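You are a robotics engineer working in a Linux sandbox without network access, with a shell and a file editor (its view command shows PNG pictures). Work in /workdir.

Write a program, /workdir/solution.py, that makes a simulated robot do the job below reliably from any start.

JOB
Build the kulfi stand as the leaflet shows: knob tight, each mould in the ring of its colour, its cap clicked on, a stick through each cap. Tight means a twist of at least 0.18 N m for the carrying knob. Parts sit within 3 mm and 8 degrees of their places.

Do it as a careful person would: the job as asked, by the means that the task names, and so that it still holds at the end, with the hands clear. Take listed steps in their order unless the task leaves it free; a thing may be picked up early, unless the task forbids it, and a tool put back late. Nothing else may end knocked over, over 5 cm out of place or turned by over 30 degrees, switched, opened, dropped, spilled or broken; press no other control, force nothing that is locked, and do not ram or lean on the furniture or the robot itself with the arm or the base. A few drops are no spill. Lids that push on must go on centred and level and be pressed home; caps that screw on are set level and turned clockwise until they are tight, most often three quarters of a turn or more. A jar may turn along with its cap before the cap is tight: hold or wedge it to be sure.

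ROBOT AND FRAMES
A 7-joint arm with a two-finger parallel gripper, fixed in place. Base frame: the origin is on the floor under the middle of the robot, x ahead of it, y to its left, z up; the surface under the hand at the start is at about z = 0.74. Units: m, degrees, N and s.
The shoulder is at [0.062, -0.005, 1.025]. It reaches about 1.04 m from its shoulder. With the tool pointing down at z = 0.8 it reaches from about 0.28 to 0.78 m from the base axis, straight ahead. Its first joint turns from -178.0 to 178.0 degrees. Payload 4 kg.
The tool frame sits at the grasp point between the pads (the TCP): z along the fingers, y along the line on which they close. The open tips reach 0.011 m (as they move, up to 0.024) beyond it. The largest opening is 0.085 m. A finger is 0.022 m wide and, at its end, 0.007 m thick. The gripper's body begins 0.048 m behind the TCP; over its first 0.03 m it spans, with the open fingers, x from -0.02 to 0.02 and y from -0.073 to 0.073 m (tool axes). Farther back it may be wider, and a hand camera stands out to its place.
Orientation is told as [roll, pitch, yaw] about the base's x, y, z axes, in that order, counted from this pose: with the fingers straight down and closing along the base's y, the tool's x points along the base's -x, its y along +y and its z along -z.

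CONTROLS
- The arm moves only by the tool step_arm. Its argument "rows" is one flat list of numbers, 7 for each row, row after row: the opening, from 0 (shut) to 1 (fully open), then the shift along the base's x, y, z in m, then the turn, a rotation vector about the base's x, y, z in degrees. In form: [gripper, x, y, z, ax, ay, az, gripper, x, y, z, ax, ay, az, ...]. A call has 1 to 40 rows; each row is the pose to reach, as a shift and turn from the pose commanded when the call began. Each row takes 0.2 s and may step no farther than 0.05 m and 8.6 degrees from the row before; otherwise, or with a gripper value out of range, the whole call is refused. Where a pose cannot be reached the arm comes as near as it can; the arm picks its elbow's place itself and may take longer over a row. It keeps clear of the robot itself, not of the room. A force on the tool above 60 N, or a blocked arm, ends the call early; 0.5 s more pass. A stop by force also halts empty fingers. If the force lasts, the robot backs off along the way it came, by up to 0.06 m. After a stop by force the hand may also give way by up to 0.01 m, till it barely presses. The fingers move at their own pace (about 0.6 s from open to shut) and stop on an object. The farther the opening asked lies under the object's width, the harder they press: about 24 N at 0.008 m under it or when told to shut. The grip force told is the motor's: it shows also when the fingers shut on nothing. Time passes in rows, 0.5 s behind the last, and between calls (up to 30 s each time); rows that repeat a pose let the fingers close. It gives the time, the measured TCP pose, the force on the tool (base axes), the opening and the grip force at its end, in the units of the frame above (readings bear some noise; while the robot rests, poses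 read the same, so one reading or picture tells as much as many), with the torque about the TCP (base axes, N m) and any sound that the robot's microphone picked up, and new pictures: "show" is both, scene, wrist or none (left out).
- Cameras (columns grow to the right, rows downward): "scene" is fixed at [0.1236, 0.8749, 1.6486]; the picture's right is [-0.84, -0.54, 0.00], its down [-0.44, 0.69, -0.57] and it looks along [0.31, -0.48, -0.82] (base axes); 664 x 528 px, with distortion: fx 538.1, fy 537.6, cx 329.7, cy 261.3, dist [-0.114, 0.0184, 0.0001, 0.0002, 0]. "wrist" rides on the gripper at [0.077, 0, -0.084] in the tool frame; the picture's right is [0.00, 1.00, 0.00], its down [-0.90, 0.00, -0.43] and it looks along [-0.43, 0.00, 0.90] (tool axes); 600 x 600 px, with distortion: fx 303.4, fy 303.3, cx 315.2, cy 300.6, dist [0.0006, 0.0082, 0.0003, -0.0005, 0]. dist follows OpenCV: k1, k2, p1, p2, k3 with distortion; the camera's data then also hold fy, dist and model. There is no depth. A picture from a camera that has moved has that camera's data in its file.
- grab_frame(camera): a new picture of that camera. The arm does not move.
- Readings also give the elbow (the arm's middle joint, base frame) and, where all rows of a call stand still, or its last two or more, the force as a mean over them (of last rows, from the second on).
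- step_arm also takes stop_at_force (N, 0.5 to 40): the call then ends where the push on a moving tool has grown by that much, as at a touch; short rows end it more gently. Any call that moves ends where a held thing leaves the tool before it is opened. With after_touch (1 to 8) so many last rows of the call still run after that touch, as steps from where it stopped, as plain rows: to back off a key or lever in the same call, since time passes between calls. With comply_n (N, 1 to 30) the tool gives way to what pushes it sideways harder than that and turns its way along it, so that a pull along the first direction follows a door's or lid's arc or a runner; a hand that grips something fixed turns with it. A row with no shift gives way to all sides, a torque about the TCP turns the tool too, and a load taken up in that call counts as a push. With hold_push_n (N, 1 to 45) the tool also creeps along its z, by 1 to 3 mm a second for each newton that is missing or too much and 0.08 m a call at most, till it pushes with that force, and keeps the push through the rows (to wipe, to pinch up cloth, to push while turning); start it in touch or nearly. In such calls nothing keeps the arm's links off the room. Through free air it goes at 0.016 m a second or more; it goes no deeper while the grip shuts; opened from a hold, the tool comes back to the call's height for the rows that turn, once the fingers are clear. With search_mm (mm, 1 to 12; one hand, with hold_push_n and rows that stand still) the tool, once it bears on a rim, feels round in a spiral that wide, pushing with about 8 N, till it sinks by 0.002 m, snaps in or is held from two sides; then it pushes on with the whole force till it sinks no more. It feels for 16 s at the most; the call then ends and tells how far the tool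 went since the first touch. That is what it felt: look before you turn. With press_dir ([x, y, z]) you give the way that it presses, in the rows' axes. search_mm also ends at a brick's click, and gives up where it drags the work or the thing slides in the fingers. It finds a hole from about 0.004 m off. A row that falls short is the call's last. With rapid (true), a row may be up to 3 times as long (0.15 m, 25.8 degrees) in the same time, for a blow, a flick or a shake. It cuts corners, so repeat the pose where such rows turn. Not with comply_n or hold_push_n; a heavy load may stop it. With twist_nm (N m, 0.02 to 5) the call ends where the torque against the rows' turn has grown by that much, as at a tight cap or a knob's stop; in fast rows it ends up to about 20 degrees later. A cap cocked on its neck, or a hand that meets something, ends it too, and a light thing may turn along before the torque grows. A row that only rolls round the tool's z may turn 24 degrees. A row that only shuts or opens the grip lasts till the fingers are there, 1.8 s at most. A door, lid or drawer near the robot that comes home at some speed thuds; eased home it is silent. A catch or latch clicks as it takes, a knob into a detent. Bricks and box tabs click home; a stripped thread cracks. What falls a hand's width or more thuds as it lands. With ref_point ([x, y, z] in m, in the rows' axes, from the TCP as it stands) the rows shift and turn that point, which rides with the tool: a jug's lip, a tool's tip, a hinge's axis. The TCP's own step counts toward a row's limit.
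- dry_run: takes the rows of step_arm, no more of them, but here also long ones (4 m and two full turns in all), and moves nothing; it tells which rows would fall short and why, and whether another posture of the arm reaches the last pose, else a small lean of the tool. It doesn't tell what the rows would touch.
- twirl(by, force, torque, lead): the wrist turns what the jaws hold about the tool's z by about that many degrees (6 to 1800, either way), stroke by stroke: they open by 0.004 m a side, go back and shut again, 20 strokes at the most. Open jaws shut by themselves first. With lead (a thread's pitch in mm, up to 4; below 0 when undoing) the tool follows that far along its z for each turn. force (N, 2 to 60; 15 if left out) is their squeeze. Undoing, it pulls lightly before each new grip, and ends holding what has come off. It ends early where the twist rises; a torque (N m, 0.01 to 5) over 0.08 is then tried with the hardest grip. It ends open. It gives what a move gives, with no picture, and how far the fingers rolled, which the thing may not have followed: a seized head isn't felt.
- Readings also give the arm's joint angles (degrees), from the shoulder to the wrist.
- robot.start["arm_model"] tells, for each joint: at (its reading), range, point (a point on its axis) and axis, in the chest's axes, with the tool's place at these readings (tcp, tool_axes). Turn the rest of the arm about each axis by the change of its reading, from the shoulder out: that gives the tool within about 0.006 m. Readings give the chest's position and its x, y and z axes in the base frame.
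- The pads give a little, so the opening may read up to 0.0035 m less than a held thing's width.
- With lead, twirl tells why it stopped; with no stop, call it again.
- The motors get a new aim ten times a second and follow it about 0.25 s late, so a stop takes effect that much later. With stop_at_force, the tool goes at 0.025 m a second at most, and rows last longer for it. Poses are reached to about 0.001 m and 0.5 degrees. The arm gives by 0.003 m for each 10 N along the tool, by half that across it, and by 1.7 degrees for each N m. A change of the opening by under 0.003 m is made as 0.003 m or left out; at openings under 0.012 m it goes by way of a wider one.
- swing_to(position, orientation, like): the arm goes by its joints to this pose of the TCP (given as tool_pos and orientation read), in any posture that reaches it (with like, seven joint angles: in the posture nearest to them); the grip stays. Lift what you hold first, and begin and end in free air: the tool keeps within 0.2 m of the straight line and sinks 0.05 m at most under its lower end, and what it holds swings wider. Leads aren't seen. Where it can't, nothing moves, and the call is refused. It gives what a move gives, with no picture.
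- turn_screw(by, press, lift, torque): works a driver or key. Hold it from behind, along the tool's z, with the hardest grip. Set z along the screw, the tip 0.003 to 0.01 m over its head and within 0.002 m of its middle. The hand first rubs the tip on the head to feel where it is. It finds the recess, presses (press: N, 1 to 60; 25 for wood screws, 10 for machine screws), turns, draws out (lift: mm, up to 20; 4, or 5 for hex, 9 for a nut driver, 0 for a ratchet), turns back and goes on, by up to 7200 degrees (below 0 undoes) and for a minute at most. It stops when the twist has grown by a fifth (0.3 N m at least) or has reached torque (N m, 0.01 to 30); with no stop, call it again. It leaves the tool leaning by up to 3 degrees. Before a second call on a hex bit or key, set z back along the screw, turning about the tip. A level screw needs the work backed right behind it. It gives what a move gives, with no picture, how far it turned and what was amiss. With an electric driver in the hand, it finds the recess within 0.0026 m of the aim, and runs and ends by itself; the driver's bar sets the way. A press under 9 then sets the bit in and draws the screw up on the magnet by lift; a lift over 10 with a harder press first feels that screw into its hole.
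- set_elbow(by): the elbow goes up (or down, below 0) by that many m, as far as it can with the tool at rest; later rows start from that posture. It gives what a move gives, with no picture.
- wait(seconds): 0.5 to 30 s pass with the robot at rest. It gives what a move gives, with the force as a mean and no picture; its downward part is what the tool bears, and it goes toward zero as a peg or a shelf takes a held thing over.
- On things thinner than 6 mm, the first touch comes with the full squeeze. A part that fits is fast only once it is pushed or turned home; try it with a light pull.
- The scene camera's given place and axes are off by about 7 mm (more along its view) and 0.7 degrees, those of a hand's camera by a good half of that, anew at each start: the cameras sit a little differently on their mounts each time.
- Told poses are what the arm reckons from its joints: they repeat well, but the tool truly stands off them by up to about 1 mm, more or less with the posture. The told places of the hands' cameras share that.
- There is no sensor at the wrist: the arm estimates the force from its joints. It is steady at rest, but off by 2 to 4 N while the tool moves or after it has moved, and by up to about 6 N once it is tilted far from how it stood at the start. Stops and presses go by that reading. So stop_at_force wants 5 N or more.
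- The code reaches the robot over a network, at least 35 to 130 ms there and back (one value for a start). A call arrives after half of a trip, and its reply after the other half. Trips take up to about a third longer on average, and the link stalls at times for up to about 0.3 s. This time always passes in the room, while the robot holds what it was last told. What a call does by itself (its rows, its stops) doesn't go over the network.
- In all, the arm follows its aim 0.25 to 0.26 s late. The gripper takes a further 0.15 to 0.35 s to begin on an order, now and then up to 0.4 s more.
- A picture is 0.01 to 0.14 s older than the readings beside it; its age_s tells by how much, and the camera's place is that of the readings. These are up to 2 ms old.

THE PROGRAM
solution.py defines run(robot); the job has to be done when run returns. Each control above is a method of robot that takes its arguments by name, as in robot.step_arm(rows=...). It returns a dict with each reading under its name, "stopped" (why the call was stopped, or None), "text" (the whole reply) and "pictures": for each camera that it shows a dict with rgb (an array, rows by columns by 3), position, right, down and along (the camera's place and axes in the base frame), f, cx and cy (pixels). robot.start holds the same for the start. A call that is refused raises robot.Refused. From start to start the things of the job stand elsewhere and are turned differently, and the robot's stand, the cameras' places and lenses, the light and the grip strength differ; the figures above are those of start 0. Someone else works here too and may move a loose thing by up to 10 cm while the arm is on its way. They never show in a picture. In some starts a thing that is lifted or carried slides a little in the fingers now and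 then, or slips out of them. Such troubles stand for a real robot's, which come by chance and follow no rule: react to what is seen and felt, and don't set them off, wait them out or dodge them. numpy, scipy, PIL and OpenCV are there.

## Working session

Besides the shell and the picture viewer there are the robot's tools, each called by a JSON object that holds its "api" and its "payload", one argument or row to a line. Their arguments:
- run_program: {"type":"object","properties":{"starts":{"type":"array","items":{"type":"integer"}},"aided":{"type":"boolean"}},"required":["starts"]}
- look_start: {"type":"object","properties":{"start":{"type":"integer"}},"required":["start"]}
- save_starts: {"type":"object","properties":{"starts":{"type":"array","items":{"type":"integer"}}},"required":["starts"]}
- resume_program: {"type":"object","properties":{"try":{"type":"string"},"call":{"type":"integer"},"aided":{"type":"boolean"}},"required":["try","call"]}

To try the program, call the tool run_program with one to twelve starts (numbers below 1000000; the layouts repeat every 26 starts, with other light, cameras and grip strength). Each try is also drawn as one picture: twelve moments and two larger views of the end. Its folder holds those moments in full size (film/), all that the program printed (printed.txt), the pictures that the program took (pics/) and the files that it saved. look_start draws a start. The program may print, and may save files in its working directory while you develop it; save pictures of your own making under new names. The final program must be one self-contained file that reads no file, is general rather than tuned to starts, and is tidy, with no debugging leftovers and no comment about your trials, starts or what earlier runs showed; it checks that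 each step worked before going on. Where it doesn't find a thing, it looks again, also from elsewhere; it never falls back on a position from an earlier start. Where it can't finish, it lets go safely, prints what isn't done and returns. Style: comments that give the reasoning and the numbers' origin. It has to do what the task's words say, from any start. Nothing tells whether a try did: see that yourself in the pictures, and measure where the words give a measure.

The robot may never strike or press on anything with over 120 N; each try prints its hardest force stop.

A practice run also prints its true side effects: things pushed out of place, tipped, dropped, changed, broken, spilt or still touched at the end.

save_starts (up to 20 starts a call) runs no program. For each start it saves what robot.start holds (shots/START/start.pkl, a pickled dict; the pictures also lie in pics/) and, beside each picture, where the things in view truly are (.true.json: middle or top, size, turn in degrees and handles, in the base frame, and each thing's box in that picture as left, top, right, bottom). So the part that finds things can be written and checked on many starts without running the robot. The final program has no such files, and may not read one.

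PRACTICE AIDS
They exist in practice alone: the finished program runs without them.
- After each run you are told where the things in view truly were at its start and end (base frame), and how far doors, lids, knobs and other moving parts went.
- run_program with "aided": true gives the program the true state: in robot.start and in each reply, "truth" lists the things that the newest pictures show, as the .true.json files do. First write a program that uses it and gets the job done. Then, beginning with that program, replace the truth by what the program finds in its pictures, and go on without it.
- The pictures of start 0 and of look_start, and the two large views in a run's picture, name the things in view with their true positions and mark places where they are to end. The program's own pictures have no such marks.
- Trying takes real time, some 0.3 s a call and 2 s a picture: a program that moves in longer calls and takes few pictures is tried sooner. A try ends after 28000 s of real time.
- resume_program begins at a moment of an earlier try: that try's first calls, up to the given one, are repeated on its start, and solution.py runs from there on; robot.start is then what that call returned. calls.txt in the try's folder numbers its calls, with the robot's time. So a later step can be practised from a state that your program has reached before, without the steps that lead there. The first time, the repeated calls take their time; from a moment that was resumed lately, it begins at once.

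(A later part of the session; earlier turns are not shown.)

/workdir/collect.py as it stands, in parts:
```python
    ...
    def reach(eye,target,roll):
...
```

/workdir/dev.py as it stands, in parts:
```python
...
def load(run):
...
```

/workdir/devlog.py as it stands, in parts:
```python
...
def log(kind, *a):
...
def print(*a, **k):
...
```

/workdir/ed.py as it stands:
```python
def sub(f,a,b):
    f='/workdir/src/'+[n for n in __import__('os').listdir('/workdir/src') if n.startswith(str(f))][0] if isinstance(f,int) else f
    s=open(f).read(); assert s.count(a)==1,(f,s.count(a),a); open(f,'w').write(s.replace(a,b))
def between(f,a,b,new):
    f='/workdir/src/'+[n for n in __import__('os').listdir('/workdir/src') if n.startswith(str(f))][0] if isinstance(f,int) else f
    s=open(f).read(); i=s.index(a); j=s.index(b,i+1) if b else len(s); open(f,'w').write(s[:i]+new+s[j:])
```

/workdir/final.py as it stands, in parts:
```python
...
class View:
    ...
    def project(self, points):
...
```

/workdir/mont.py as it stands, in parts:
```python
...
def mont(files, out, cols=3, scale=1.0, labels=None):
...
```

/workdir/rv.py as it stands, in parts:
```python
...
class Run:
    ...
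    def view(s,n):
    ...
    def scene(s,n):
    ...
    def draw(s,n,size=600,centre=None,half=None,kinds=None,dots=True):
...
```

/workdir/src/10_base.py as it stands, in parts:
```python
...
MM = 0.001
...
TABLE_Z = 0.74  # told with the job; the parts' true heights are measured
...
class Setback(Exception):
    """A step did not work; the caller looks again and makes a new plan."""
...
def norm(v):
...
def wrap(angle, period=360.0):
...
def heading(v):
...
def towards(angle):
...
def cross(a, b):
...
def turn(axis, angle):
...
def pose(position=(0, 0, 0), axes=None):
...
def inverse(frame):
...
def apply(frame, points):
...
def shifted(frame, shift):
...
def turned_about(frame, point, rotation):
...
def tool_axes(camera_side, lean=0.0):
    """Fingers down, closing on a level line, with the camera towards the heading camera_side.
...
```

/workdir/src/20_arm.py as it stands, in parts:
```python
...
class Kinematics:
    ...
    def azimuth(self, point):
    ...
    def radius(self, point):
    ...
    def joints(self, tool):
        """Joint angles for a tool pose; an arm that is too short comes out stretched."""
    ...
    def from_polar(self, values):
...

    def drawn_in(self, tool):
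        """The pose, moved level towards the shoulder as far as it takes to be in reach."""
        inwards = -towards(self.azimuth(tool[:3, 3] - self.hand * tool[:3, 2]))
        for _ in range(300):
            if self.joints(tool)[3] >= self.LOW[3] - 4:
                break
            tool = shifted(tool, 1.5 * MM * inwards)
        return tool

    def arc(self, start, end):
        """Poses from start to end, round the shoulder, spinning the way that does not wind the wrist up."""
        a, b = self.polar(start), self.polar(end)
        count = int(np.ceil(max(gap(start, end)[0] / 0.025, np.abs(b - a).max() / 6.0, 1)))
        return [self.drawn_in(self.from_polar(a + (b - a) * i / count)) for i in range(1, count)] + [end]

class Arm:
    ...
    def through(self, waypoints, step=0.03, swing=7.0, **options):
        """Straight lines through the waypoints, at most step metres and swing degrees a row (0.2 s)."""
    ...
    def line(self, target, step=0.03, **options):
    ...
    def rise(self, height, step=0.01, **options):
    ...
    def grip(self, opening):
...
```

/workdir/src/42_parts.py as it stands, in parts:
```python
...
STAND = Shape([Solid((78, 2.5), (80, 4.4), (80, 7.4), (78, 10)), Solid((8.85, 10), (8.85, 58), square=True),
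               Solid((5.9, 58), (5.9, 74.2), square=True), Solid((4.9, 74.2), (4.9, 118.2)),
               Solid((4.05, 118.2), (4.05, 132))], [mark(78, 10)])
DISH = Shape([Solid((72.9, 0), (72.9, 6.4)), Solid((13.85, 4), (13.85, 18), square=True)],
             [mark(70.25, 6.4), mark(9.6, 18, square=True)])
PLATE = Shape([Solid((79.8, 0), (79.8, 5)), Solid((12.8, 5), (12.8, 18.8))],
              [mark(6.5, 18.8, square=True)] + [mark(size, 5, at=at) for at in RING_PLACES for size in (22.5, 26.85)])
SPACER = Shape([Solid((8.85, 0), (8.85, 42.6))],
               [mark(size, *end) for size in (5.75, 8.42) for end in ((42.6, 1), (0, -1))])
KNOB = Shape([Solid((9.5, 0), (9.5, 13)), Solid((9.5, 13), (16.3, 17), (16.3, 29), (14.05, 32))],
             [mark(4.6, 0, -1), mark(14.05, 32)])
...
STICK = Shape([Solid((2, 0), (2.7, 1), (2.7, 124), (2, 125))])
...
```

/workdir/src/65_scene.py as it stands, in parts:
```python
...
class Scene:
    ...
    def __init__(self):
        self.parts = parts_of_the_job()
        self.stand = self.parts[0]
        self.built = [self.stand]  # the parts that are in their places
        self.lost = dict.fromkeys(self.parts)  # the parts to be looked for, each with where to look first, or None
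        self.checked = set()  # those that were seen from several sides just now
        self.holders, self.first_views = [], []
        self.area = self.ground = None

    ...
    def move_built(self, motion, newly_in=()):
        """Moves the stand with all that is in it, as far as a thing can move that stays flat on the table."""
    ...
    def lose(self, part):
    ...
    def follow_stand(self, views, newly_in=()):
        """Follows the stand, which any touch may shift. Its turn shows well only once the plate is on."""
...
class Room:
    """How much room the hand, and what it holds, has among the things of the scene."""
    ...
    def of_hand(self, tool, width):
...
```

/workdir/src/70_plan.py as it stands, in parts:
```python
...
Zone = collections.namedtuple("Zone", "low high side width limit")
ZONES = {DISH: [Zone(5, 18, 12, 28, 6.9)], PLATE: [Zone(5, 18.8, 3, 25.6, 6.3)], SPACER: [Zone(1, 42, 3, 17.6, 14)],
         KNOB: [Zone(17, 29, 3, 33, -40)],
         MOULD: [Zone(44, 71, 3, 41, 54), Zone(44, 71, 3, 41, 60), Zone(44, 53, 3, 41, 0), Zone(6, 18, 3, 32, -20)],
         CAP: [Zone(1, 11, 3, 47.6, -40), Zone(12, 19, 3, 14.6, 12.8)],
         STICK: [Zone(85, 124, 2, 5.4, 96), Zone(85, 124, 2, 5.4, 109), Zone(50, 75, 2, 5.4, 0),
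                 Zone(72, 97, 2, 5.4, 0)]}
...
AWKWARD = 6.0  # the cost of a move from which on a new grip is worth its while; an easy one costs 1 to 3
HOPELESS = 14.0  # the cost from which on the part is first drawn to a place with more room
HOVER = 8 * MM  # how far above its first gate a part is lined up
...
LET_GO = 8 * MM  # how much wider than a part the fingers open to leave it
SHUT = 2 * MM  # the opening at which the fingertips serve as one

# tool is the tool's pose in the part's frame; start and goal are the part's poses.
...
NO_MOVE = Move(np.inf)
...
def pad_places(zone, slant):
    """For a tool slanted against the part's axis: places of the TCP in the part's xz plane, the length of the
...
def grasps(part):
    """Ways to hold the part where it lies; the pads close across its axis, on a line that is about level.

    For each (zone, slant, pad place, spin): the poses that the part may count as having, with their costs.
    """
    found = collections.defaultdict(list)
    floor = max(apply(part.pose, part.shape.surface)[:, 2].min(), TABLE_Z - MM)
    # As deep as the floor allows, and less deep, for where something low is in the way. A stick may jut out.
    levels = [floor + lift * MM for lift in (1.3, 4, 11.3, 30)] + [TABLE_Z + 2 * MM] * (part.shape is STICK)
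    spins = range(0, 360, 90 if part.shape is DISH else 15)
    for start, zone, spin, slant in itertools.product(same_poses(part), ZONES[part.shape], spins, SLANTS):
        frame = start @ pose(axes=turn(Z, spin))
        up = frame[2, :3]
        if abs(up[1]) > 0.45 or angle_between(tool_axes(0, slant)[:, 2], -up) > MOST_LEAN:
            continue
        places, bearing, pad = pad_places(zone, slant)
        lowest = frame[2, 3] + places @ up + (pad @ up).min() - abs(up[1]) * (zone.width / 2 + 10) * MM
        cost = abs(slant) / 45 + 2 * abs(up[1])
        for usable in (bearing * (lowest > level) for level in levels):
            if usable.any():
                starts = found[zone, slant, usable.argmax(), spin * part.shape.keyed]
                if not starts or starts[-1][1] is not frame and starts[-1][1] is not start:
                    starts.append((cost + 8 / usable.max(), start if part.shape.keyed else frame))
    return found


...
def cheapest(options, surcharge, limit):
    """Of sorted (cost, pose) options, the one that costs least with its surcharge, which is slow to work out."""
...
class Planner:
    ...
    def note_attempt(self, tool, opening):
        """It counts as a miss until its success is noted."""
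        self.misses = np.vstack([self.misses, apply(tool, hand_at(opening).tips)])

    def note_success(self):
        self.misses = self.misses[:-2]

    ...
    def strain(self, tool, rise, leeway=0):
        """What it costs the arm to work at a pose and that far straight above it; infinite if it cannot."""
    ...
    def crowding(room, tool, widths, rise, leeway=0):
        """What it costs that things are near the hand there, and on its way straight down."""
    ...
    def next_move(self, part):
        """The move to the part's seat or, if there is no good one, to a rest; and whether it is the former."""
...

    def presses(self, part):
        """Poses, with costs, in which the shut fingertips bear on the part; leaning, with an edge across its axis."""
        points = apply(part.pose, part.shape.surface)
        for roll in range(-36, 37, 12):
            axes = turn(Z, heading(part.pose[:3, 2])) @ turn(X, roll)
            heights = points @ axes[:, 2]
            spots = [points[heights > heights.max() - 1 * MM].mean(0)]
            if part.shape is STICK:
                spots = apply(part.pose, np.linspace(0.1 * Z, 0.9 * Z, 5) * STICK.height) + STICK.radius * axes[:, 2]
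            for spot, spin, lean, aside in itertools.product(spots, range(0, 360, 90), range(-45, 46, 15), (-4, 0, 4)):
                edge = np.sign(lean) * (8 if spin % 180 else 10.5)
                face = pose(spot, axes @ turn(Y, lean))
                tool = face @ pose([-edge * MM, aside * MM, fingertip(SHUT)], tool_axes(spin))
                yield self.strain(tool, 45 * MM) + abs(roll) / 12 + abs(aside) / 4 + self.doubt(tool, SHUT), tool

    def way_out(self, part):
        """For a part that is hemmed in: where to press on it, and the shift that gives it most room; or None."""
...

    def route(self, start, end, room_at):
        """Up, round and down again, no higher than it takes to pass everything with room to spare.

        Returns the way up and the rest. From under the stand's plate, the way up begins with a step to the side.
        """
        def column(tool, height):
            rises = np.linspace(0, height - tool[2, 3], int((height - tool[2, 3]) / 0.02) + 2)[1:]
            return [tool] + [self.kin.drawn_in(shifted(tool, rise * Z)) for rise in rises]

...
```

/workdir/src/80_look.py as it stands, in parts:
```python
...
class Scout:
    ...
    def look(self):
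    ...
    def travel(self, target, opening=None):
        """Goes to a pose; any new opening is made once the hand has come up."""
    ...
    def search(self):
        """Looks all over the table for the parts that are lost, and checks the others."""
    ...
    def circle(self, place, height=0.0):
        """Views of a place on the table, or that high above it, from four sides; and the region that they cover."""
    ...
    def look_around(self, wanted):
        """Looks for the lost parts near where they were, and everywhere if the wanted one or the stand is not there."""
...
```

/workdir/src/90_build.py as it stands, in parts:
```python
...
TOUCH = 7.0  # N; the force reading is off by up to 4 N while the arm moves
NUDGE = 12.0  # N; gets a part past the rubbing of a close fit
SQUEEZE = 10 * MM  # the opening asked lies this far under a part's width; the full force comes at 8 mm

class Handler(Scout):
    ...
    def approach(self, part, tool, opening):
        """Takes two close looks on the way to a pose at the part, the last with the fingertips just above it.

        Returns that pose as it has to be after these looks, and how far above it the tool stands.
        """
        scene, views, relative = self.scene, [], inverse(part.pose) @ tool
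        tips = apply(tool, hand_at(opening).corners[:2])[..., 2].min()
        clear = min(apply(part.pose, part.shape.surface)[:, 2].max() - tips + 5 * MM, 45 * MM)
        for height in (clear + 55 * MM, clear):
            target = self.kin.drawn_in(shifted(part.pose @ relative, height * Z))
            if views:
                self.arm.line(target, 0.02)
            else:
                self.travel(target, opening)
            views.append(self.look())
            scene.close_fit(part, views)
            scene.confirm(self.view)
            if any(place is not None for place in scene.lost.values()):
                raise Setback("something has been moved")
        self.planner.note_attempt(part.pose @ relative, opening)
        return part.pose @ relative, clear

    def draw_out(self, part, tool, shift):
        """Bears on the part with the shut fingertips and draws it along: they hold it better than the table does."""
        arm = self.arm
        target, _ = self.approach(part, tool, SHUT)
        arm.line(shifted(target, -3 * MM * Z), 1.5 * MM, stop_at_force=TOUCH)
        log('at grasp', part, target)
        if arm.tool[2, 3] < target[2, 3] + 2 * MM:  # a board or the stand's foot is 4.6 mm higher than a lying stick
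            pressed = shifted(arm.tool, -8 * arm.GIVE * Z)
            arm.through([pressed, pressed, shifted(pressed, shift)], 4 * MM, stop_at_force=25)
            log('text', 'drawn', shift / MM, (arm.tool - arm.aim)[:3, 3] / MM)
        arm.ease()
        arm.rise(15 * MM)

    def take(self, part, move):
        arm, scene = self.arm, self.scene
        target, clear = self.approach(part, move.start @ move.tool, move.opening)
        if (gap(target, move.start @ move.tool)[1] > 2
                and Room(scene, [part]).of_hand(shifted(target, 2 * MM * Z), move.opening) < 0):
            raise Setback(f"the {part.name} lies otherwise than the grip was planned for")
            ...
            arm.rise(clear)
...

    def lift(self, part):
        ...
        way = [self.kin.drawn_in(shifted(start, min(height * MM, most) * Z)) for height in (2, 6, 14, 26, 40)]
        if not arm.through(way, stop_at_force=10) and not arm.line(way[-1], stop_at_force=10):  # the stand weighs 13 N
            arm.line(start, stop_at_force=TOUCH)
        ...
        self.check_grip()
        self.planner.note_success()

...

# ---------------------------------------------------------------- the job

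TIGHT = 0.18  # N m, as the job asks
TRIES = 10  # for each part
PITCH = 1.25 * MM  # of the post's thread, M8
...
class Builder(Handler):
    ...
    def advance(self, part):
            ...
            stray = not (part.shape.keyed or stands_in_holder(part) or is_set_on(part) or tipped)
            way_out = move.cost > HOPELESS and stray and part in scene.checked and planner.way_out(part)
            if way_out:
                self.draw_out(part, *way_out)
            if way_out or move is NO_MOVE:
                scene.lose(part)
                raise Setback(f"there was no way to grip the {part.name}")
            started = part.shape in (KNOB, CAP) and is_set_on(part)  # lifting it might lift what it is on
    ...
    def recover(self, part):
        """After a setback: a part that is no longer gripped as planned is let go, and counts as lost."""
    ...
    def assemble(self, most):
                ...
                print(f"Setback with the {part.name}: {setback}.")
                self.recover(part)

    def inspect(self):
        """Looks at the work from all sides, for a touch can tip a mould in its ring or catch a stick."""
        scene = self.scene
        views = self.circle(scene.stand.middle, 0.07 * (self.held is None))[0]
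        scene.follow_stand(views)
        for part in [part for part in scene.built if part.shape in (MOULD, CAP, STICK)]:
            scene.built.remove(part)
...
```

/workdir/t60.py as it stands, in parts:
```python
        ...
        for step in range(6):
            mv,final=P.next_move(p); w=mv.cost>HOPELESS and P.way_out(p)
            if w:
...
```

```bash
cd /workdir; python st.py 034 | cut -c1-150; grep -c DROP runs/034_*/log.txt | tr '\n' ' '
```

```text
034:67 c431 f s-45 w5.6 h(29.8 -23.8 20.) <has slid in th> h(34.9 -27.5 14.6) h(5. -21.5 -40.9) L-1 
034:67 c568 R s-52 w5.6 h(-0.1 0.8 -1.4) L-4 
034:67 c584 f s-30 w5.1 h(0.6 0.5 -0.2) L1 PLACED 
034:68 c579 R s-90 w5.1 h(0.3 1.3 -0.7) L-0 
034:68 c595 f s-23 w5.1 h(1.6 -0.8 -0.4) L1 PLACED 
034:68 c650 R s-82 w5.1 h(0.8 0.7 0.1) L-0 
034:68 c667 f s-23 w5.1 h(1.2 0.1 -0.5) L1 PLACED 
034:69 c465 R s-90 w5.1 h(-0.6 1. 1.) L1 
034:69 c481 f s-23 w5.1 h(0.6 0.7 1.3) L2 PLACED 
034:69 c521 R s-90 w5.1 h(-0.8 -0.7 0.4) L-2 
034:69 c538 f s-23 w5.1 h(-0.2 0.1 -0.3) L2 PLACED 
034:69 c645 R s-82 <is not in the > PLACED PLACED PLACED 
034:69 c676 R s-75 <is not in the > 
034:70 c632 R s90 w5.2 h(0.7 -0.1 -1.3) L-2 
034:70 c650 f s-23 w5.2 h(-0. -1.9 -0.8) L-0 PLACED 
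034:70 c692 R s-82 w5.2 h(-0.4 0.2 -0.6) L-3 
034:70 c709 f s-23 w5.2 h(0.5 -0.2 1.) L2 PLACED 
034:71 c292 R s98 w5.1 h(0. -0.1 -1.6) L-2 
034:71 c309 f s-23 w5.1 h(-0.8 2. -0.9) L0 PLACED 
034:71 c349 R s-90 w5.1 h(-0.9 -0.9 0.5) L1 
034:71 c365 f s-23 w5.1 h(-1.2 1.5 -1.1) L0 PLACED 
034:83 c704 R s-90 w5.2 h(-1.5 -1.2 0.2) L0 
034:83 c720 f s-52 w5.2 h(-0.1 0.1 0.8) L2 PLACED 
034:83 c776 f s-52 <there is no fr> 
034:83 c776 f s-52 <there is no fr> 
034:83 c776 f s-52 <there is no fr> 
034:83 c776 f s-52 <there is no fr> 
034:83 c776 f s-52 <there is no fr> 
034:83 c776 f s-52 <there is no fr> 
034:83 c776 f s-52 <there is no fr> 
034:83 c776 f s-52 <there is no fr> 
034:83 c776 f s-52 <there is no fr> PLACED PLACED PLACED 
034:83 c786 f s-52 <there is no fr> 
034:83 c786 f s-52 <there is no fr> 
034:83 c786 f s-52 <there is no fr> 
034:83 c786 f s-52 <there is no fr> 
034:83 c786 f s-52 <there is no fr> 
034:86 c493 R s-90 w5.1 h(0.3 -0. -0.3) L-2 
034:86 c525 f s-38 w5.1 h(-0.4 -0.4 0.3) L2 PLACED PLACED PLACED PLACED PLACED 
runs/034_start66/log.txt:3 runs/034_start67/log.txt:3 runs/034_start68/log.txt:4 runs/034_start69/log.txt:4 runs/034_start70/log.txt:3 runs/034_start71/log.txt:3 runs/034_start83/log.txt:5 runs/034_start86/log.txt:2 
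```

```bash
cd /workdir; cat > tl2.sh <<'E'
#!/bin/bash
# tl2.sh RUN_start part n : condensed story of a part
awk -v p="$2" '/==/{on=index($0,p)>0} on' runs/$1/log.txt | grep -E "==|DROP|drawn|at grasp|SETBACK|close pic|gone" | sed -E 's/ +/ /g; s/ F \[[^]]*\]//; s/ T \[[^]]*\]//; s/stick for the [a-z]+ cap/st/g; s/there was no way to grip the/noway/' | cut -c1-110 | tail -$3
E
chmod +x tl2.sh; ./tl2.sh 034_start66 "stick for the blue" 26; echo; ./tl2.sh 034_start69 "stick for the blue" 22
```

```text
1719.5 z 25.4 w 2.2 drawn [-58.78 80.9 0. ] [ 1.18 -3.8 3.34]
1721.4 SETBACK noway st
1736.5 == st final cost inf call 663
1767.6 close pic 163 [ 0.2 0.1 0. 0. 0. -0.6] sup 0.64/0.67 seen 0.8 err [-0.3 -0. -1.2] tilt 90.0/90 0.98
1769.8 close pic 164 [-0. 0.4 -0.3 0. 0. -0.3] sup 0.62/0.71 seen 1.4 err [-0.3 0.4 -1.5] tilt 90.0/90 0.98
1772.5 at grasp [ 1.46 -0.36 0.55]
1778.7 z 24.6 w 2.5 drawn [-58.78 80.9 0. ] [-0.32 -3. 1.54]
1780.5 SETBACK noway st
1795.5 == st final cost inf call 681
1826.9 close pic 169 [ 1. -0.4 -0.4 0. 0. 0.5] sup 0.50/0.51 seen 1.0 err [ 0.3 -0.6 -1.5] tilt 90.0/90 0.98
1829.1 close pic 170 [-0. 0.3 1.1 0. 0. -0.6] sup 0.64/0.44 seen 1.9 err [ 0.3 -0.3 -0.5] tilt 90.0/90 0.99
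1831.1 at grasp [-0.12 -1.37 -0.75]
1833.1 z 26.8 w 1.4 drawn [-58.78 80.9 0. ] [0. 0. 0.]
1834.1 SETBACK noway st
1850.9 == st final cost inf call 698
1884.0 close pic 175 [ 0.9 -0.5 -0.4 0. 0. 0.5] sup 0.66/0.66 seen 1.0 err [ 0.6 -0. -0.8] tilt 90.0/90 0.98
1886.3 close pic 176 [-0.1 0. 0.4 0. 0. -0. ] sup 0.68/0.68 seen 1.6 err [ 0.5 -0. -0.4] tilt 90.0/90 0.98
1888.7 at grasp [ 0.29 -0.98 -0.72]
1894.7 z 26.9 w 2.5 drawn [-58.78 80.9 0. ] [ 1.68 -4.7 4.64]
1896.7 SETBACK noway st
1913.4 == st final cost inf call 716
1945.8 close pic 181 [ 0.6 -0.2 -0.3 0. 0. 0.2] sup 0.71/0.72 seen 1.0 err [ 0.1 0.1 -0.7] tilt 90.0/90 0.98
1948.1 close pic 182 [-0. -0.1 0.1 0. 0. -0.1] sup 0.65/0.68 seen 1.7 err [ 0.1 -0. -0.6] tilt 90.0/90 0.99
1950.3 at grasp [-0.2 -1.54 -1.1 ]
1956.3 z 25.2 w 2.5 drawn [-58.78 80.9 0. ] [ 0.28 -3.6 2.94]
1958.1 SETBACK noway st

1731.6 close pic 174 [ 0.1 -0.1 0.2 0. 0. 0.1] sup 0.82/0.82 seen 1.6 err [-0.2 0.7 0.1] tilt 90.0/90 0.99
1734.3 at grasp [-0.16 -0.54 0.15]
1738.3 z 27.5 w 2.7 drawn [58.69 12.47 0. ] [-0.29 0.23 5.54]
1740.2 SETBACK noway st
1756.4 == st final cost inf call 716
1789.8 close pic 179 [-0.2 0.2 -0.2 0. 0. -0.2] sup 0.78/0.78 seen 1.0 err [-0.2 0.6 0.2] tilt 90.0/90 0.98
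1793.5 close pic 180 [ 0. -0. 0. 0. 0. 0.1] sup 0.67/0.67 seen 1.9 err [-0.2 0.5 0.3] tilt 90.0/90 0.94
1795.9 at grasp [ 0.01 -0.44 -1.93]
1800.8 z 26.5 w 2.1 drawn [68.47 14.55 0. ] [-0.37 -0.85 5.24]
1802.9 SETBACK noway st
1819.0 == st final cost inf call 735
1847.0 close pic 185 [-0.1 0.3 0.1 0. 0. 0.5] sup 0.84/0.84 seen 1.0 err [ 0.4 0.4 -0.4] tilt 90.0/90 0.98
1849.2 close pic 186 [-0.1 -0.1 0.4 0. 0. 0. ] sup 0.75/0.75 seen 1.9 err [ 0.2 0.2 -0. ] tilt 90.0/90 0.99
1851.2 at grasp [ 1.15 -0.32 -0.71]
1856.0 z 27.2 w 0.0 drawn [58.69 12.47 0. ] [-0.29 -0.97 3.14]
1858.0 SETBACK noway st
1873.8 == st final cost inf call 753
1908.6 close pic 191 [ 0.3 -1.1 -0.1 0. 0. 1.3] sup 0.76/0.80 seen 0.5 err [ 0.8 -1.1 1.5] tilt 90.0/90 0.96
1910.8 close pic 192 [-0.1 0.2 -0.7 0. 0. -0.2] sup 0.76/0.75 seen 0.8 err [ 0.6 -0.9 0.7] tilt 90.0/90 0.97
1913.6 at grasp [ 0.64 -0.55 -2.22]
1918.4 z 22.7 w 1.5 drawn [68.47 14.55 0. ] [-0.57 -0.65 3.24]
1920.2 SETBACK noway st
```

```bash
cd /workdir; cat > e2.py <<'E'
from rv import *
ims=[]
for name,n in (('034_start66',182),('034_start66',178),('034_start69',186),('034_start69',183),('034_start83',-5),('034_start70',-3)):
    R=Run(name); N=max(w['n'] for w in R.d['views'] if w['n']<1000); ims.append(R.draw(n if n>0 else N+n,420))
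mont(ims,'v/a.png',3)
E
python e2.py; cat > e3.py <<'E'
from rv import *
for name,pn in (('034_start66','stick for the blue cap'),('034_start67','stick for the green cap'),('034_start69','stick for the blue cap'),('034_start83','stick for the red cap'),('034_start70','red mould')):
    R=Run(name); print(name[-2:],end=' '); last=None
    for v in R.d['views']:
        if v['n']>=1000:
            S=R.scene(v['n']); p=S.by[pn]
            if p.pose is None or p.tilt<20: continue
            F=pose(S.stand.pose[:3,3],turn(Z,R.K.azimuth(S.stand.middle))); q=inverse(F)@p.pose; m=apply(q,p.shape.middle)/MM
            s='(%d,%d,%d h%d t%d)'%(*m,heading(q[:3,2]),p.tilt)
            if last is None or norm(m-last)>2: print(v['n']-1000,s,end=' ')
            else: print('.',end='')
            last=m
    print()
E
python e3.py
```

```text
66 412 (5,-96,2 h-14 t89) ......430 (-2,-94,2 h165 t90) ......448 (-10,-90,2 h-14 t89) .......466 (-15,-89,1 h-15 t90) ...........563 (-19,-88,2 h-15 t89) ......582 (-22,-91,1 h-18 t89) .............618 (-25,-91,2 h-18 t89) ......645 (-35,-84,2 h-18 t90) .....663 (-39,-83,1 h-21 t89) .....681 (-36,-75,1 h-21 t89) .....698 (-38,-73,2 h-22 t89) ...........
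67 484 (-6,-91,2 h0 t90) ........538 (0,-92,2 h0 t89) .............666 (4,-93,1 h0 t89) .....711 (7,-93,1 h0 t89) ...............
69 389 (-92,-91,9 h-24 t90) .....407 (-51,-94,2 h168 t89) ..............442 (-39,-92,2 h-11 t90) .............617 (-144,-72,2 h-24 t90) 627 (-43,-81,2 h175 t89) ....645 (-40,-81,1 h-4 t89) .698 (-40,-87,2 h175 t89) ............753 (-38,-88,4 h-4 t89) .....
83 776 (-100,-82,9 h121 t96) .............
70 272 (71,65,17 h-36 t78) .....289 (55,79,18 h-34 t77) ......306 (49,81,17 h-30 t78) .......323 (46,83,17 h-26 t77) ...........368 (40,85,17 h-19 t78) .........385 (33,90,17 h-21 t78) .........402 (30,92,17 h-21 t78) .........420 (23,91,17 h-13 t78) ..................................777 (17,91,18 h-1 t76) ..............811 (12,95,17 h-7 t78) .....
```

View /workdir/v/a.png

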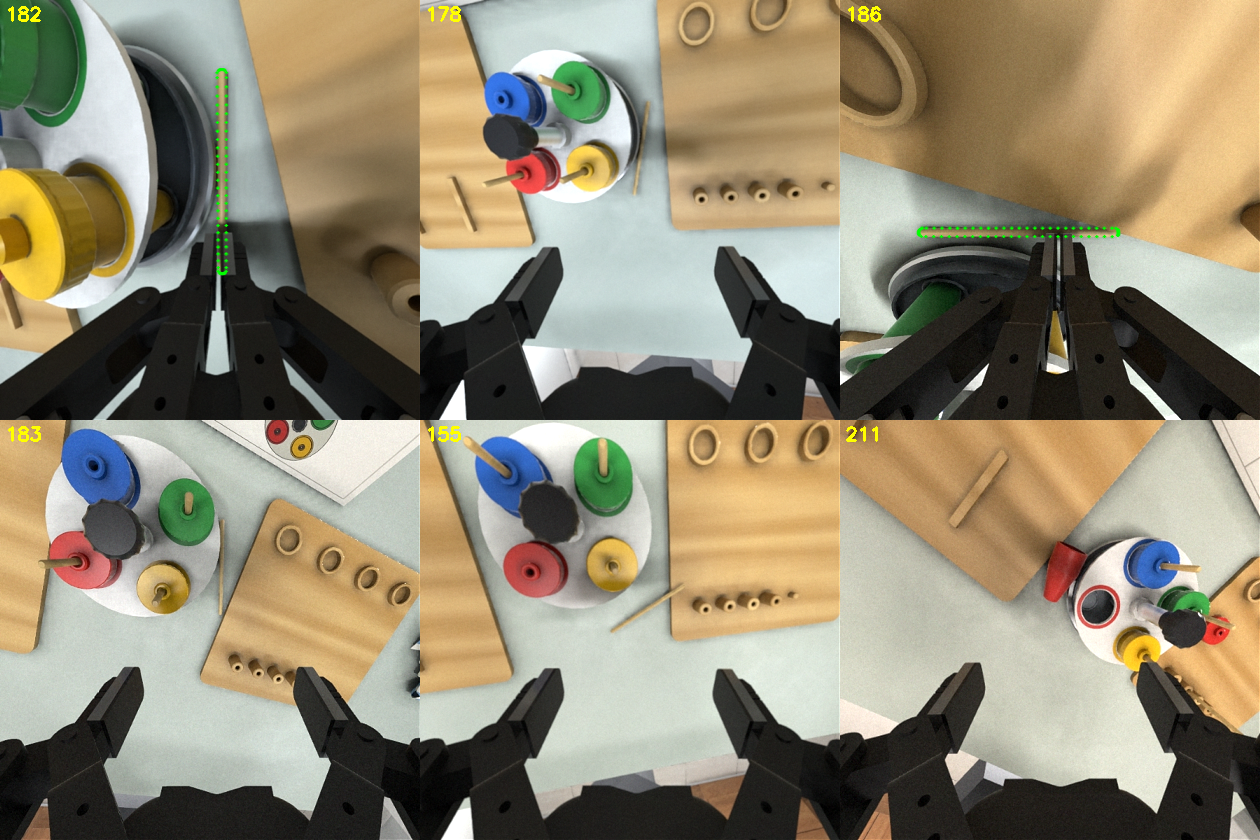

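```bash
cd /workdir; cat > e3.py <<'E'
from rv import *
import re
for d in sorted(glob.glob('runs/0[123]*/log.txt')):
    L=open(d).read()
    if 'drawn' not in L: continue
    try: R=Run(d.split('/')[1])
    except Exception: continue
    seq=[];cur=None
    for l in L.split('\n'):
        m=re.search(r'== (.*) (final|REST) cost (\S+).*call (\d+)',l)
        if m: cur=[m[1],m[3],int(m[4]),0]; seq.append(cur)
        m=re.search(r'drawn \[(.*?)\]',l)
        if m: cur[3]=norm(np.array(m[1].split(),float))
    out='';lastn=''
    for i,c in enumerate(seq):
        nx=[e for e in seq[i+1:] if e[0]==c[0]]
        if c[3] and nx:
            try: S=R.scene(1000+c[2]); a=S.by[c[0]]; b=R.scene(1000+nx[0][2]).by[c[0]]
            except Exception: continue
            if c[0]!=lastn:
                F=pose(S.stand.pose[:3,3],turn(Z,R.K.azimuth(S.stand.middle))); out+=' | %s(%d,%d)'%(c[0].replace('stick for the','st')[:9],*(apply(inverse(F),a.middle)[:2]/MM)); lastn=c[0]
            out+=' %d/%d>%s'%(norm(a.middle-b.middle)/MM,c[3],nx[0][1])
    print(d.split('/')[1].replace('_start',':'),out[:200])
E
python e3.py 2>&1 | tail -20; grep -o '"range[^}]*' start0/*.json 2>/dev/null | head -2; python - <<'E'
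import pickle
d=pickle.load(open('/workdir/runs/034_start66/dev.pkl','rb')); print(d['start']['arm_model']['range'])
E
```

```text
025:55  | knob(-23,-90) 17/90>inf 85/79>10.9
026:52  | st green (-63,-79) 185/90>0.4
027:52  | st green (-63,-79) 58/90>7.7
028:109  | st blue c(126,-27) 4/19>inf 76/19>inf 1/10>inf 6/19>inf 6/19>inf 6/10>inf 3/19>inf 7/19>9.6
030:109  | st blue c(126,-27) 1/19>inf 0/19>inf 4/9>inf 0/10>inf 3/9>inf 1/9>inf 0/9>inf
031:109  | st green (127,-28) 5/19>inf 4/10>inf
034:66  | st blue c(5,-96) 8/99>inf 9/99>inf 5/99>inf 3/99>inf 4/99>inf 1/99>inf 2/99>inf 12/99>inf 4/99>inf 7/99>inf 2/99>inf 1/99>inf
034:67  | spacer tu(-39,-79) 13/70>inf 1/10>inf 2/10>inf 9/70>inf 8/40>inf 12/50>inf 5/100>inf 7/100>5.7 | st green (-6,-91) 0/19>inf 0/19>inf 5/19>inf 1/9>inf 0/10>inf 4/10>inf 0/9>inf 2/9>inf 1/9>inf 0/9>i
034:69  | st blue c(-92,-91) 42/89>inf 1/69>inf 11/69>inf 210/80>0.8 3/70>7.5 1/60>inf 1/69>inf 2/60>inf
034:70  | red mould(71,65) 20/69>inf 6/99>inf 3/99>inf 5/99>inf 9/99>inf 3/99>inf 6/99>inf 0/100>inf 6/100>inf 1/100>inf 4/100>inf
034:71  | spacer tu(-95,-98) 12/99>inf 6/20>10.9
034:86  | st red ca(-29,-107) 7/99>inf 46/99>4.0
[[-175.0, 175.0], [-126.0, 126.0], [-175.0, 175.0], [2.0, 145.0], [-175.0, 175.0], [-117.0, 117.0], [-175.0, 175.0]]
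```

```bash
cd /workdir; cat > e1.py <<'E'
from rv import *
R=Run('034_start83'); S=R.scene(1776); P=Planner(S,R.K); p=S.by['stick for the red cap']
mv,f=P.next_move(p); T=mv.start@mv.tool; print(mv.cost,f)
for h in (0,.045,.07,.1,.15,.2): print(h,R.K.joints(shifted(T,h*Z)).round(),round(Room(S).of_hand(shifted(T,h*Z),mv.opening)/MM))
E
export OMP_NUM_THREADS=1 OPENBLAS_NUM_THREADS=1; python e1.py
```

```text
4.361458629302627 True
0 [-70.  76.   0.  30. -18.  99. 145.] 3
0.045 [-70.  73.   0.  29. -18. 104. 144.] 20
0.07 [-70.  71.   0.  27. -18. 106. 143.] 20
0.1 [-70.  70.   0.  24. -19. 110. 141.] 20
0.15 [-70.  71.   0.  14. -20. 119. 138.] 20
0.2 [-70.  73.   0.   0. -23. 130. 133.] 20
```

```bash
cd /workdir; cat > e.py <<'E'
from ed import *
between(20,'    def drawn_in','    def arc','''    def drawn_in(self, tool):
        """The pose, moved level towards the shoulder, or pointed less at it, as far as it takes to be in reach."""
        inwards = -towards(self.azimuth(tool[:3, 3] - self.hand * tool[:3, 2]))
        for _ in range(300):
            q = self.joints(tool)
            if q[5] > self.HIGH[5] + 4 and tool[:3, 2] @ inwards > 0.1:
                tool = turned_about(tool, tool[:3, 3], turn(cross(Z, inwards), 1))
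            elif q[3] < self.LOW[3] - 4:
                tool = shifted(tool, 1.5 * MM * inwards)
            else:
                break
        return tool

''')
between(70,'    def presses','    def route','''    def way_for_stand(self, part):
        """The shift of the stand over free table that gives most room to a part beside it; None if none would help."""
        scene, here = self.scene, self.scene.stand.pose[:3, 3]
        room, points = Room(scene, [part, *scene.built]), apply(part.pose, part.shape.surface)
        walls = KDTree(np.vstack([room.things, room.floor])[:, :2])

        def distances(shift):
            return norm((points - here - shift)[:, :2])

        def gaps(shift):
            return np.array([walls.query((here + shift)[:2])[0], distances(shift).min()]) - STAND.radius

        def free(shift):  # what it all but touches now, it may pass as closely
            return norm(scene.put_aside + shift) < 0.15 and all(gaps(shift) > np.minimum(gaps(0), 10 * MM) - 2 * MM)

        def merit(shift):  # at 0.17 m from the post the hand has all the room it needs; at 0.55 m the arm works best
            return (np.minimum(distances(shift), 0.17).mean() - 0.1 * norm(shift)
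                    - 0.2 * abs(self.kin.radius(here + shift) - 0.55))

        best = max((shift for way in range(0, 360, 5)
                    for shift in itertools.takewhile(free, np.outer(np.arange(0.01, 0.15, 0.01), towards(way)))),
                   key=merit, default=0)
        return best if merit(best) > merit(0) + 5 * MM and distances(0).mean() > STAND.radius else None

    def stand_grip(self, handle, shift):
        """The tool's pose, in the stand's frame, in which to carry the stand by this part of it; or None."""
        zone, room, options = ZONES[handle.shape][0], Room(self.scene, [handle]), []
        for spin, slant in itertools.product(range(0, 360, 15), range(-24, 25, 8)):
            places, bearing, _ = pad_places(zone, slant)
            tool = handle.pose @ pose(axes=turn(Z, spin)) @ pose(places[bearing.argmax()], tool_axes(0, slant))
            options.append((self.strain(tool, 45 * MM) + self.strain(shifted(tool, shift), 45 * MM), tool))
        cost, tool = cheapest(sorted(options, key=cost_of),
                              lambda tool: self.crowding(room, tool, [(zone.width + 14) * MM], 45 * MM), 99)
        return inverse(self.scene.stand.pose) @ tool if cost < np.inf else None

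''')
sub(70,'''ZONES = {DISH: [Zone(5, 18, 12, 28, 6.9)], PLATE: [Zone(5, 18.8, 3, 25.6, 6.3)], SPACER: [Zone(1, 42, 3, 17.6, 14)],
         KNOB: [Zone(17, 29, 3, 33, -40)],
''','''ZONES = {STAND: [Zone(119, 132, 3, 8.1, 121.5)], DISH: [Zone(5, 18, 12, 28, 6.9)], PLATE: [Zone(5, 18.8, 3, 25.6, 6.3)],
         SPACER: [Zone(1, 42, 3, 17.6, 14)], KNOB: [Zone(17, 29, 3, 33, -40)],
''')
sub(70,'''HOPELESS = 14.0  # the cost from which on the part is first drawn to a place with more room''','''HEMMED_IN = 10.0  # the cost from which on the stand is first moved away from a part''')
sub(70,'''SHUT = 2 * MM  # the opening at which the fingertips serve as one
''','')
sub(70,'''        """It counts as a miss until its success is noted."""''','''        """It counts as a miss unless it is struck out again."""''')
sub(70,'def note_success','def strike_attempt')
sub(65,'''        self.holders, self.first_views = [], []
''','''        self.put_aside = np.zeros(3)  # how far the hand has carried the stand from its place
        self.holders, self.first_views = [], []
''')
between(90,'    def draw_out','    def take','')
sub(90,'self.planner.note_success()','self.planner.strike_attempt()')
sub(90,'''        for height in (clear + 55 * MM, clear):
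''','''        self.planner.note_attempt(tool, opening)
        for height in (clear + 55 * MM, clear):
''')
sub(90,'''                raise Setback("something has been moved")
        self.planner.note_attempt(part.pose @ relative, opening)
''','''                self.planner.strike_attempt()
                raise Setback("something has been moved")
''')
sub(90,'''

# ---------------------------------------------------------------- the job
''','''
    def carry_stand(self, shift):
        """Shifts the stand, just clear of the table, by its knob or, until that is on, by the end of its post."""
        arm, scene = self.arm, self.scene
        handle = next((part for part in scene.built if part.shape is KNOB), scene.stand)
        tool, width = self.planner.stand_grip(handle, shift), ZONES[handle.shape][0].width * MM
        if tool is None:
            raise Setback("there is no way to grip the stand")
        self.travel(shifted(scene.stand.pose @ tool, 45 * MM * Z), width + 14 * MM)
        scene.follow_stand([self.look()])
        start = scene.stand.pose @ tool
        if arm.through([shifted(start, 30 * MM * Z), start], 4 * MM, stop_at_force=TOUCH):
            arm.grip(width - SQUEEZE)
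            log('text', 'stand gripped', (arm.tool - start)[:3, 3] / MM)
            arm.rise(4 * MM + STAND_WEIGHT * arm.GIVE, 2 * MM)
            log('text', 'stand lifted', (arm.tool - start)[:3, 3] / MM)
            arm.line(shifted(arm.aim, shift), 5 * MM, stop_at_force=NUDGE)
            log('text', 'stand carried', (arm.tool - start)[:3, 3] / MM, shift / MM)
            shift = (arm.aim - start)[:3, 3] * [1, 1, 0]
            arm.line(shifted(start, shift), 2 * MM)
            log('text', 'stand down', (arm.tool - start)[:3, 3] / MM)
            arm.grip(width + 14 * MM)
            scene.move_built(pose(shift))
            scene.put_aside += shift
        arm.rise(45 * MM)
        scene.follow_stand([self.look()])


# ---------------------------------------------------------------- the job
''')
sub(90,'''SQUEEZE = 10 * MM''','''STAND_WEIGHT = 15.0  # N, with all its parts; 13 N without
SQUEEZE = 10 * MM''')
sub(90,'''stop_at_force=10):  # the stand weighs 13 N''','''stop_at_force=10):  # under STAND_WEIGHT''')
sub(90,'''            way_out = move.cost > HOPELESS and stray and part in scene.checked and planner.way_out(part)
            if way_out:
                self.draw_out(part, *way_out)
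            if way_out or move is NO_MOVE:
                scene.lose(part)
''','''            shift = planner.way_for_stand(part) if move.cost > HEMMED_IN and stray and part in scene.checked else None
            if shift is not None or move is NO_MOVE:
                scene.lose(part)
                if shift is not None:
                    self.carry_stand(shift)
''')
sub(90,'''                self.recover(part)

    def inspect''','''                self.recover(part)
        for _ in range(3):
            if self.held is None and norm(scene.put_aside) > 20 * MM:
                with contextlib.suppress(Setback):
                    self.look_around(scene.stand)
                    self.carry_stand(-scene.put_aside)

    def inspect''')
E
python e.py; grep -h "==" runs/02[89]*/log.txt | grep -oE "== .* cost [0-9.inf]+" | awk '$NF>8' | sort | uniq -c | sort -k1nr | head -20
```

```text
      9 == stick for the blue cap final cost inf
      3 == knob REST cost 9.0
      2 == knob REST cost 8.5
      2 == stick for the green cap final cost inf
      1 == green mould REST cost 9.4
      1 == knob REST cost 8.8
      1 == knob REST cost 9.1
      1 == stick for the blue cap REST cost 9.6
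```

```bash
cd /workdir; cat > e.py <<'E'
from ed import *
sub(90,'''            if shift is not None or move is NO_MOVE:
                scene.lose(part)
                if shift is not None:
                    self.carry_stand(shift)
''','''            if shift is not None:
                scene.lose(part)  # it may roll once the stand is gone
                self.carry_stand(shift)
                return
            if move is NO_MOVE:
                scene.lose(part)
''')
between('/workdir/t60.py','            mv,final=P.next_move','            else:\n                s+=','''            mv,final=P.next_move(p); w=P.way_for_stand(p) if mv.cost>HEMMED_IN else None
            if w is not None:
                g=P.stand_grip(next((q for q in S.built if q.shape is KNOB),S.stand),w)
                S.move_built(pose(w)); S.put_aside+=w; s+='s%d@%d'%(round(norm(w)*100),wrap(heading(w)-az))+'!'*(g is None)
''')
E
python e.py; export OMP_NUM_THREADS=1 OPENBLAS_NUM_THREADS=1; cat > e1.py <<'E'
from rv import *
for name,pn,n in (('034_start66','stick for the blue cap',412),('034_start67','stick for the green cap',484),('034_start69','stick for the blue cap',753),('034_start83','stick for the red cap',776),('034_start70','red mould',272),('028_start109','stick for the blue cap',0)):
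    R=Run(name)
    if not n: n=[v['n'] for v in R.d['views'] if v['n']>=1000 and R.scene(v['n']).by[pn].pose is not None and R.scene(v['n']).by[pn].tilt>60][0]-1000
    S=R.scene(1000+n); P=Planner(S,R.K); p=S.by[pn]; print(name[-3:],end=' ')
    for k in range(3):
        mv,f=P.next_move(p); print('%.1f'%mv.cost,f,end=' ')
        w=P.way_for_stand(p) if mv.cost>HEMMED_IN else None
        if w is None: break
        g=P.stand_grip(S.by['knob'],w); print(round(norm(w),2),round(wrap(heading(w)-R.K.azimuth(S.stand.middle))),g[:3,3]/MM,end=' '); S.move_built(pose(w)); S.put_aside+=w
    if mv is not NO_MOVE:
        room=Room(S); a=R.K.from_polar([R.K.azimuth(p.middle),.48,TABLE_Z+.29,0,0,0,0])
        print(len(P.route(a,R.K.drawn_in(shifted(mv.start@mv.tool,.07*Z)),lambda t,l=False:room.of_hand(t,mv.opening))[1]),end='')
    print(flush=True)
E
(python e1.py; timeout 400 python t60.py 029_start135 stick 12 0 foot) > r1.txt 2>&1 &
timeout 560 python t60.py 029_start130 spacer,mould 12 0 > r0.txt 2>&1; wait; cat r1.txt r0.txt
```

```text
t66 inf True Traceback (most recent call last):
  File "/workdir/e1.py", line 8, in <module>
    w=P.way_for_stand(p) if mv.cost>HEMMED_IN else None
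      ~~~~~~~~~~~~~~~^^^
  File "/workdir/src/70_plan.py", line 264, in way_for_stand
    return best if merit(best) > merit(0) + 5 * MM and distances(0).mean() > STAND.radius else None
                                 ~~~~~^^^
  File "/workdir/src/70_plan.py", line 258, in merit
    return (np.minimum(distances(shift), 0.17).mean() - 0.1 * norm(shift)
                                                              ~~~~^^^^^^^
  File "/workdir/src/10_base.py", line 33, in norm
    return np.linalg.norm(v, axis=-1)
           ~~~~~~~~~~~~~~^^^^^^^^^^^^
    return sqrt(add.reduce(s, axis=axis, keepdims=keepdims))
                ~~~~~~~~~~^^^^^^^^^^^^^^^^^^^^^^^^^^^^^^^^^
numpy.exceptions.AxisError: axis -1 is out of bounds for array of dimension 0
Traceback (most recent call last):
  File "/workdir/t60.py", line 24, in <module>
    mv,final=P.next_move(p); w=P.way_for_stand(p) if mv.cost>HEMMED_IN else None
                               ~~~~~~~~~~~~~~~^^^
  File "/workdir/src/70_plan.py", line 264, in way_for_stand
    return best if merit(best) > merit(0) + 5 * MM and distances(0).mean() > STAND.radius else None
                                 ~~~~~^^^
  File "/workdir/src/70_plan.py", line 258, in merit
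    return (np.minimum(distances(shift), 0.17).mean() - 0.1 * norm(shift)
                                                              ~~~~^^^^^^^
  File "/workdir/src/10_base.py", line 33, in norm
    return np.linalg.norm(v, axis=-1)
           ~~~~~~~~~~~~~~^^^^^^^^^^^^
numpy.exceptions.AxisError: axis -1 is out of bounds for array of dimension 0
Traceback (most recent call last):
  File "/workdir/t60.py", line 24, in <module>
    mv,final=P.next_move(p); w=P.way_for_stand(p) if mv.cost>HEMMED_IN else None
                               ~~~~~~~~~~~~~~~^^^
  File "/workdir/src/70_plan.py", line 264, in way_for_stand
    return best if merit(best) > merit(0) + 5 * MM and distances(0).mean() > STAND.radius else None
                                 ~~~~~^^^
  File "/workdir/src/70_plan.py", line 258, in merit
    return (np.minimum(distances(shift), 0.17).mean() - 0.1 * norm(shift)
                                                              ~~~~^^^^^^^
  File "/workdir/src/10_base.py", line 33, in norm
    return np.linalg.norm(v, axis=-1)
           ~~~~~~~~~~~~~~^^^^^^^^^^^^
numpy.exceptions.AxisError: axis -1 is out of bounds for array of dimension 0
```

```bash
cd /workdir; cat > e.py <<'E'
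from ed import *
sub(70,'''        scene, here = self.scene, self.scene.stand.pose[:3, 3]
''','''        scene, here, stay = self.scene, self.scene.stand.pose[:3, 3], np.zeros(3)
''')
sub(70,'''            return norm(scene.put_aside + shift) < 0.15 and all(gaps(shift) > np.minimum(gaps(0), 10 * MM) - 2 * MM)''','''            return norm(scene.put_aside + shift) < 0.15 and all(gaps(shift) > np.minimum(gaps(stay), 10 * MM) - 2 * MM)''')
sub(70,'''key=merit, default=0)
        return best if merit(best) > merit(0) + 5 * MM and distances(0).mean() > STAND.radius else None''','''key=merit, default=stay)
        return best if merit(best) > merit(stay) + 5 * MM and distances(stay).mean() > STAND.radius else None''')
E
python e.py; export OMP_NUM_THREADS=1 OPENBLAS_NUM_THREADS=1
(python e1.py; timeout 400 python t60.py 029_start135 stick 12 0 foot) > r1.txt 2>&1 &
timeout 560 python t60.py 029_start130 spacer,mould 12 0 > r0.txt 2>&1; wait; tail -n 8 r1.txt r0.txt
```

```text
==> r1.txt <==
t66 inf True 0.11 154 [  0.      0.    155.867] 3.1 False 17
t67 inf True 0.07 138 [-238.885  156.674   46.094] 3.3 False 19
t69 inf True 0.12 150 [  0.      0.    155.867] 3.0 False 17
t83 4.4 True 34
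t70 inf True 0.09 172 [  0.      0.    155.867] 4.2 True 34
109 inf True 0.09 178 [  0.      0.    155.867] inf True 
stick fail 0 2:s9@-177R4/-82 21:R7/-29 62:R6/45 98:s13@-167R3/-90 126:R7/59 144:s6@-17R3/-90 176:R7/-29 203:R7/-37 238:s6@37R3/-90 273:s14@167R3/-90 304:s10@162R3/-90 330:R6/45 58s

==> r0.txt <==
spacer fail 0 2:s10@166F4 21:s10@166F3 62:s14@161F5 98:s7@-48F4 126:s7@-48F4 144:s7@-48F3 176:s7@-13F3 203:s7@-13F3 242:s14@146F4 279:s11@151F3 303:s11@156F3 334:s10@166F3 120s
```

```bash
cd /workdir; cat > e2.py <<'E'
from rv import *
R=Run('028_start109'); pn='stick for the blue cap'
vs=[v for v in R.d['views'] if v['n']>=1000 and R.scene(v['n']).by[pn].pose is not None and R.scene(v['n']).by[pn].tilt>60]; v=vs[0]
S=R.scene(v['n']); p=S.by[pn]; pts=apply(p.pose,np.outer(np.linspace(0,.125,6),Z)); print(pts[:,2]-TABLE_Z,KDTree(S.ground.clutter[:,:2]).query(pts[:,:2])[0],[round(R.K.radius(q),3) for q in pts])
ns=[w['n'] for w in R.d['views'] if w['n']<1000 and w['call']<=v['call']][-3:-1]
ims=[]
for n in ns:
    im=R.draw(n,600); V=R.view(n)
    for q in V.project(S.ground.clutter[S.ground.clutter[:,2]<TABLE_Z+.008]):
        if np.isfinite(q).all() and abs(q).max()<999: cv2.circle(im,(int(q[0]),int(q[1])),1,(0,0,255),-1)
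    ims.append(im[:380])
mont(ims,'v/a.png',2)
E
python e2.py
```

```text
[0.003 0.003 0.003 0.003 0.003 0.003] [0.009 0.014 0.019 0.024 0.03  0.035] [np.float64(0.793), np.float64(0.784), np.float64(0.776), np.float64(0.768), np.float64(0.762), np.float64(0.756)]
```

View /workdir/v/a.png

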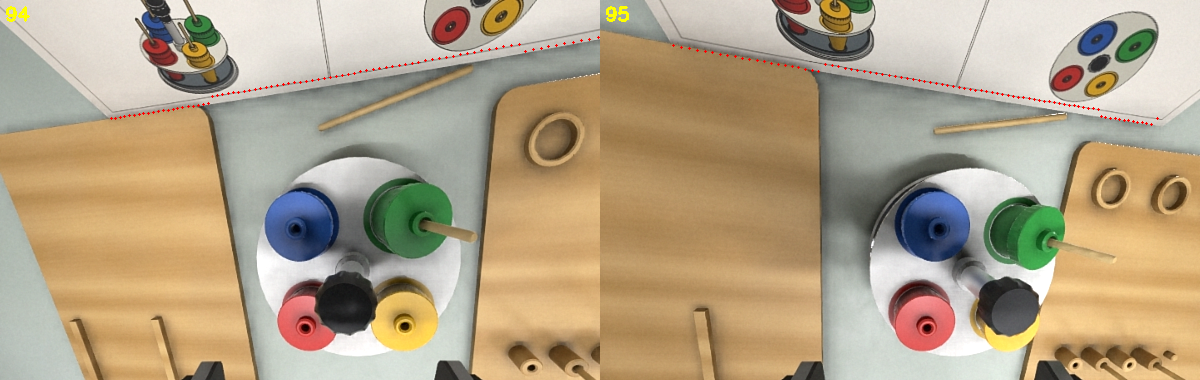

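```bash
cd /workdir; cat > e.py <<'E'
from ed import *
sub(70,'''    spins = range(0, 360, 90 if part.shape is DISH else 15)
''','''    spins = np.arange(0, 360, {DISH: 90, STICK: 15 if part.tilt < 45 else 7.5}.get(part.shape, 15))
''')
E
python e.py; export OMP_NUM_THREADS=1 OPENBLAS_NUM_THREADS=1
python e1.py > r1.txt 2>&1 &
timeout 400 python t60.py 029_start133 stick 40 1 any > r0.txt 2>&1; wait; tail -n 8 r1.txt r0.txt
```

```text
==> r1.txt <==
t66 inf True 0.11 154 [  0.      0.    155.867] 3.1 False 17
t67 inf True 0.07 138 [-238.885  156.674   46.094] 3.3 False 19
t69 inf True 0.12 150 [  0.      0.    155.867] 3.0 False 17
t83 4.4 True 34
t70 inf True 0.09 172 [  0.      0.    155.867] 4.2 True 34
109 inf True 0.09 178 [  0.      0.    155.867] 5.8 False 24

==> r0.txt <==
stick fail 1 0:R3/-90 1:R3/-90 2:R3/-90 3:s9@167X 4:s10@157R3/-82 5:R3/-90 6:R3/-90 7:F2/-45 8:R3/-90 9:R3/-90 10:R3/-90 11:R3/90 12:R4/82 13:R3/-82 14:R3/-90 15:R3/-90 16:R3/-90 17:R4/97 18:R3/-90 19:R3/-75 20:F3/-37 21:R3/82 22:R3/-90 23:R3/-90 24:F4/-52 25:R3/-90 26:R3/-90 27:R9/-112 28:R3/-90 29:R3/-90 30:R3/-90 31:R3/-90 32:R3/-90 33:R3/-90 34:R3/-82 35:R3/-82 36:F3/-45 37:R3/-90 38:R3/-90 39:R3/-90 195s
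```

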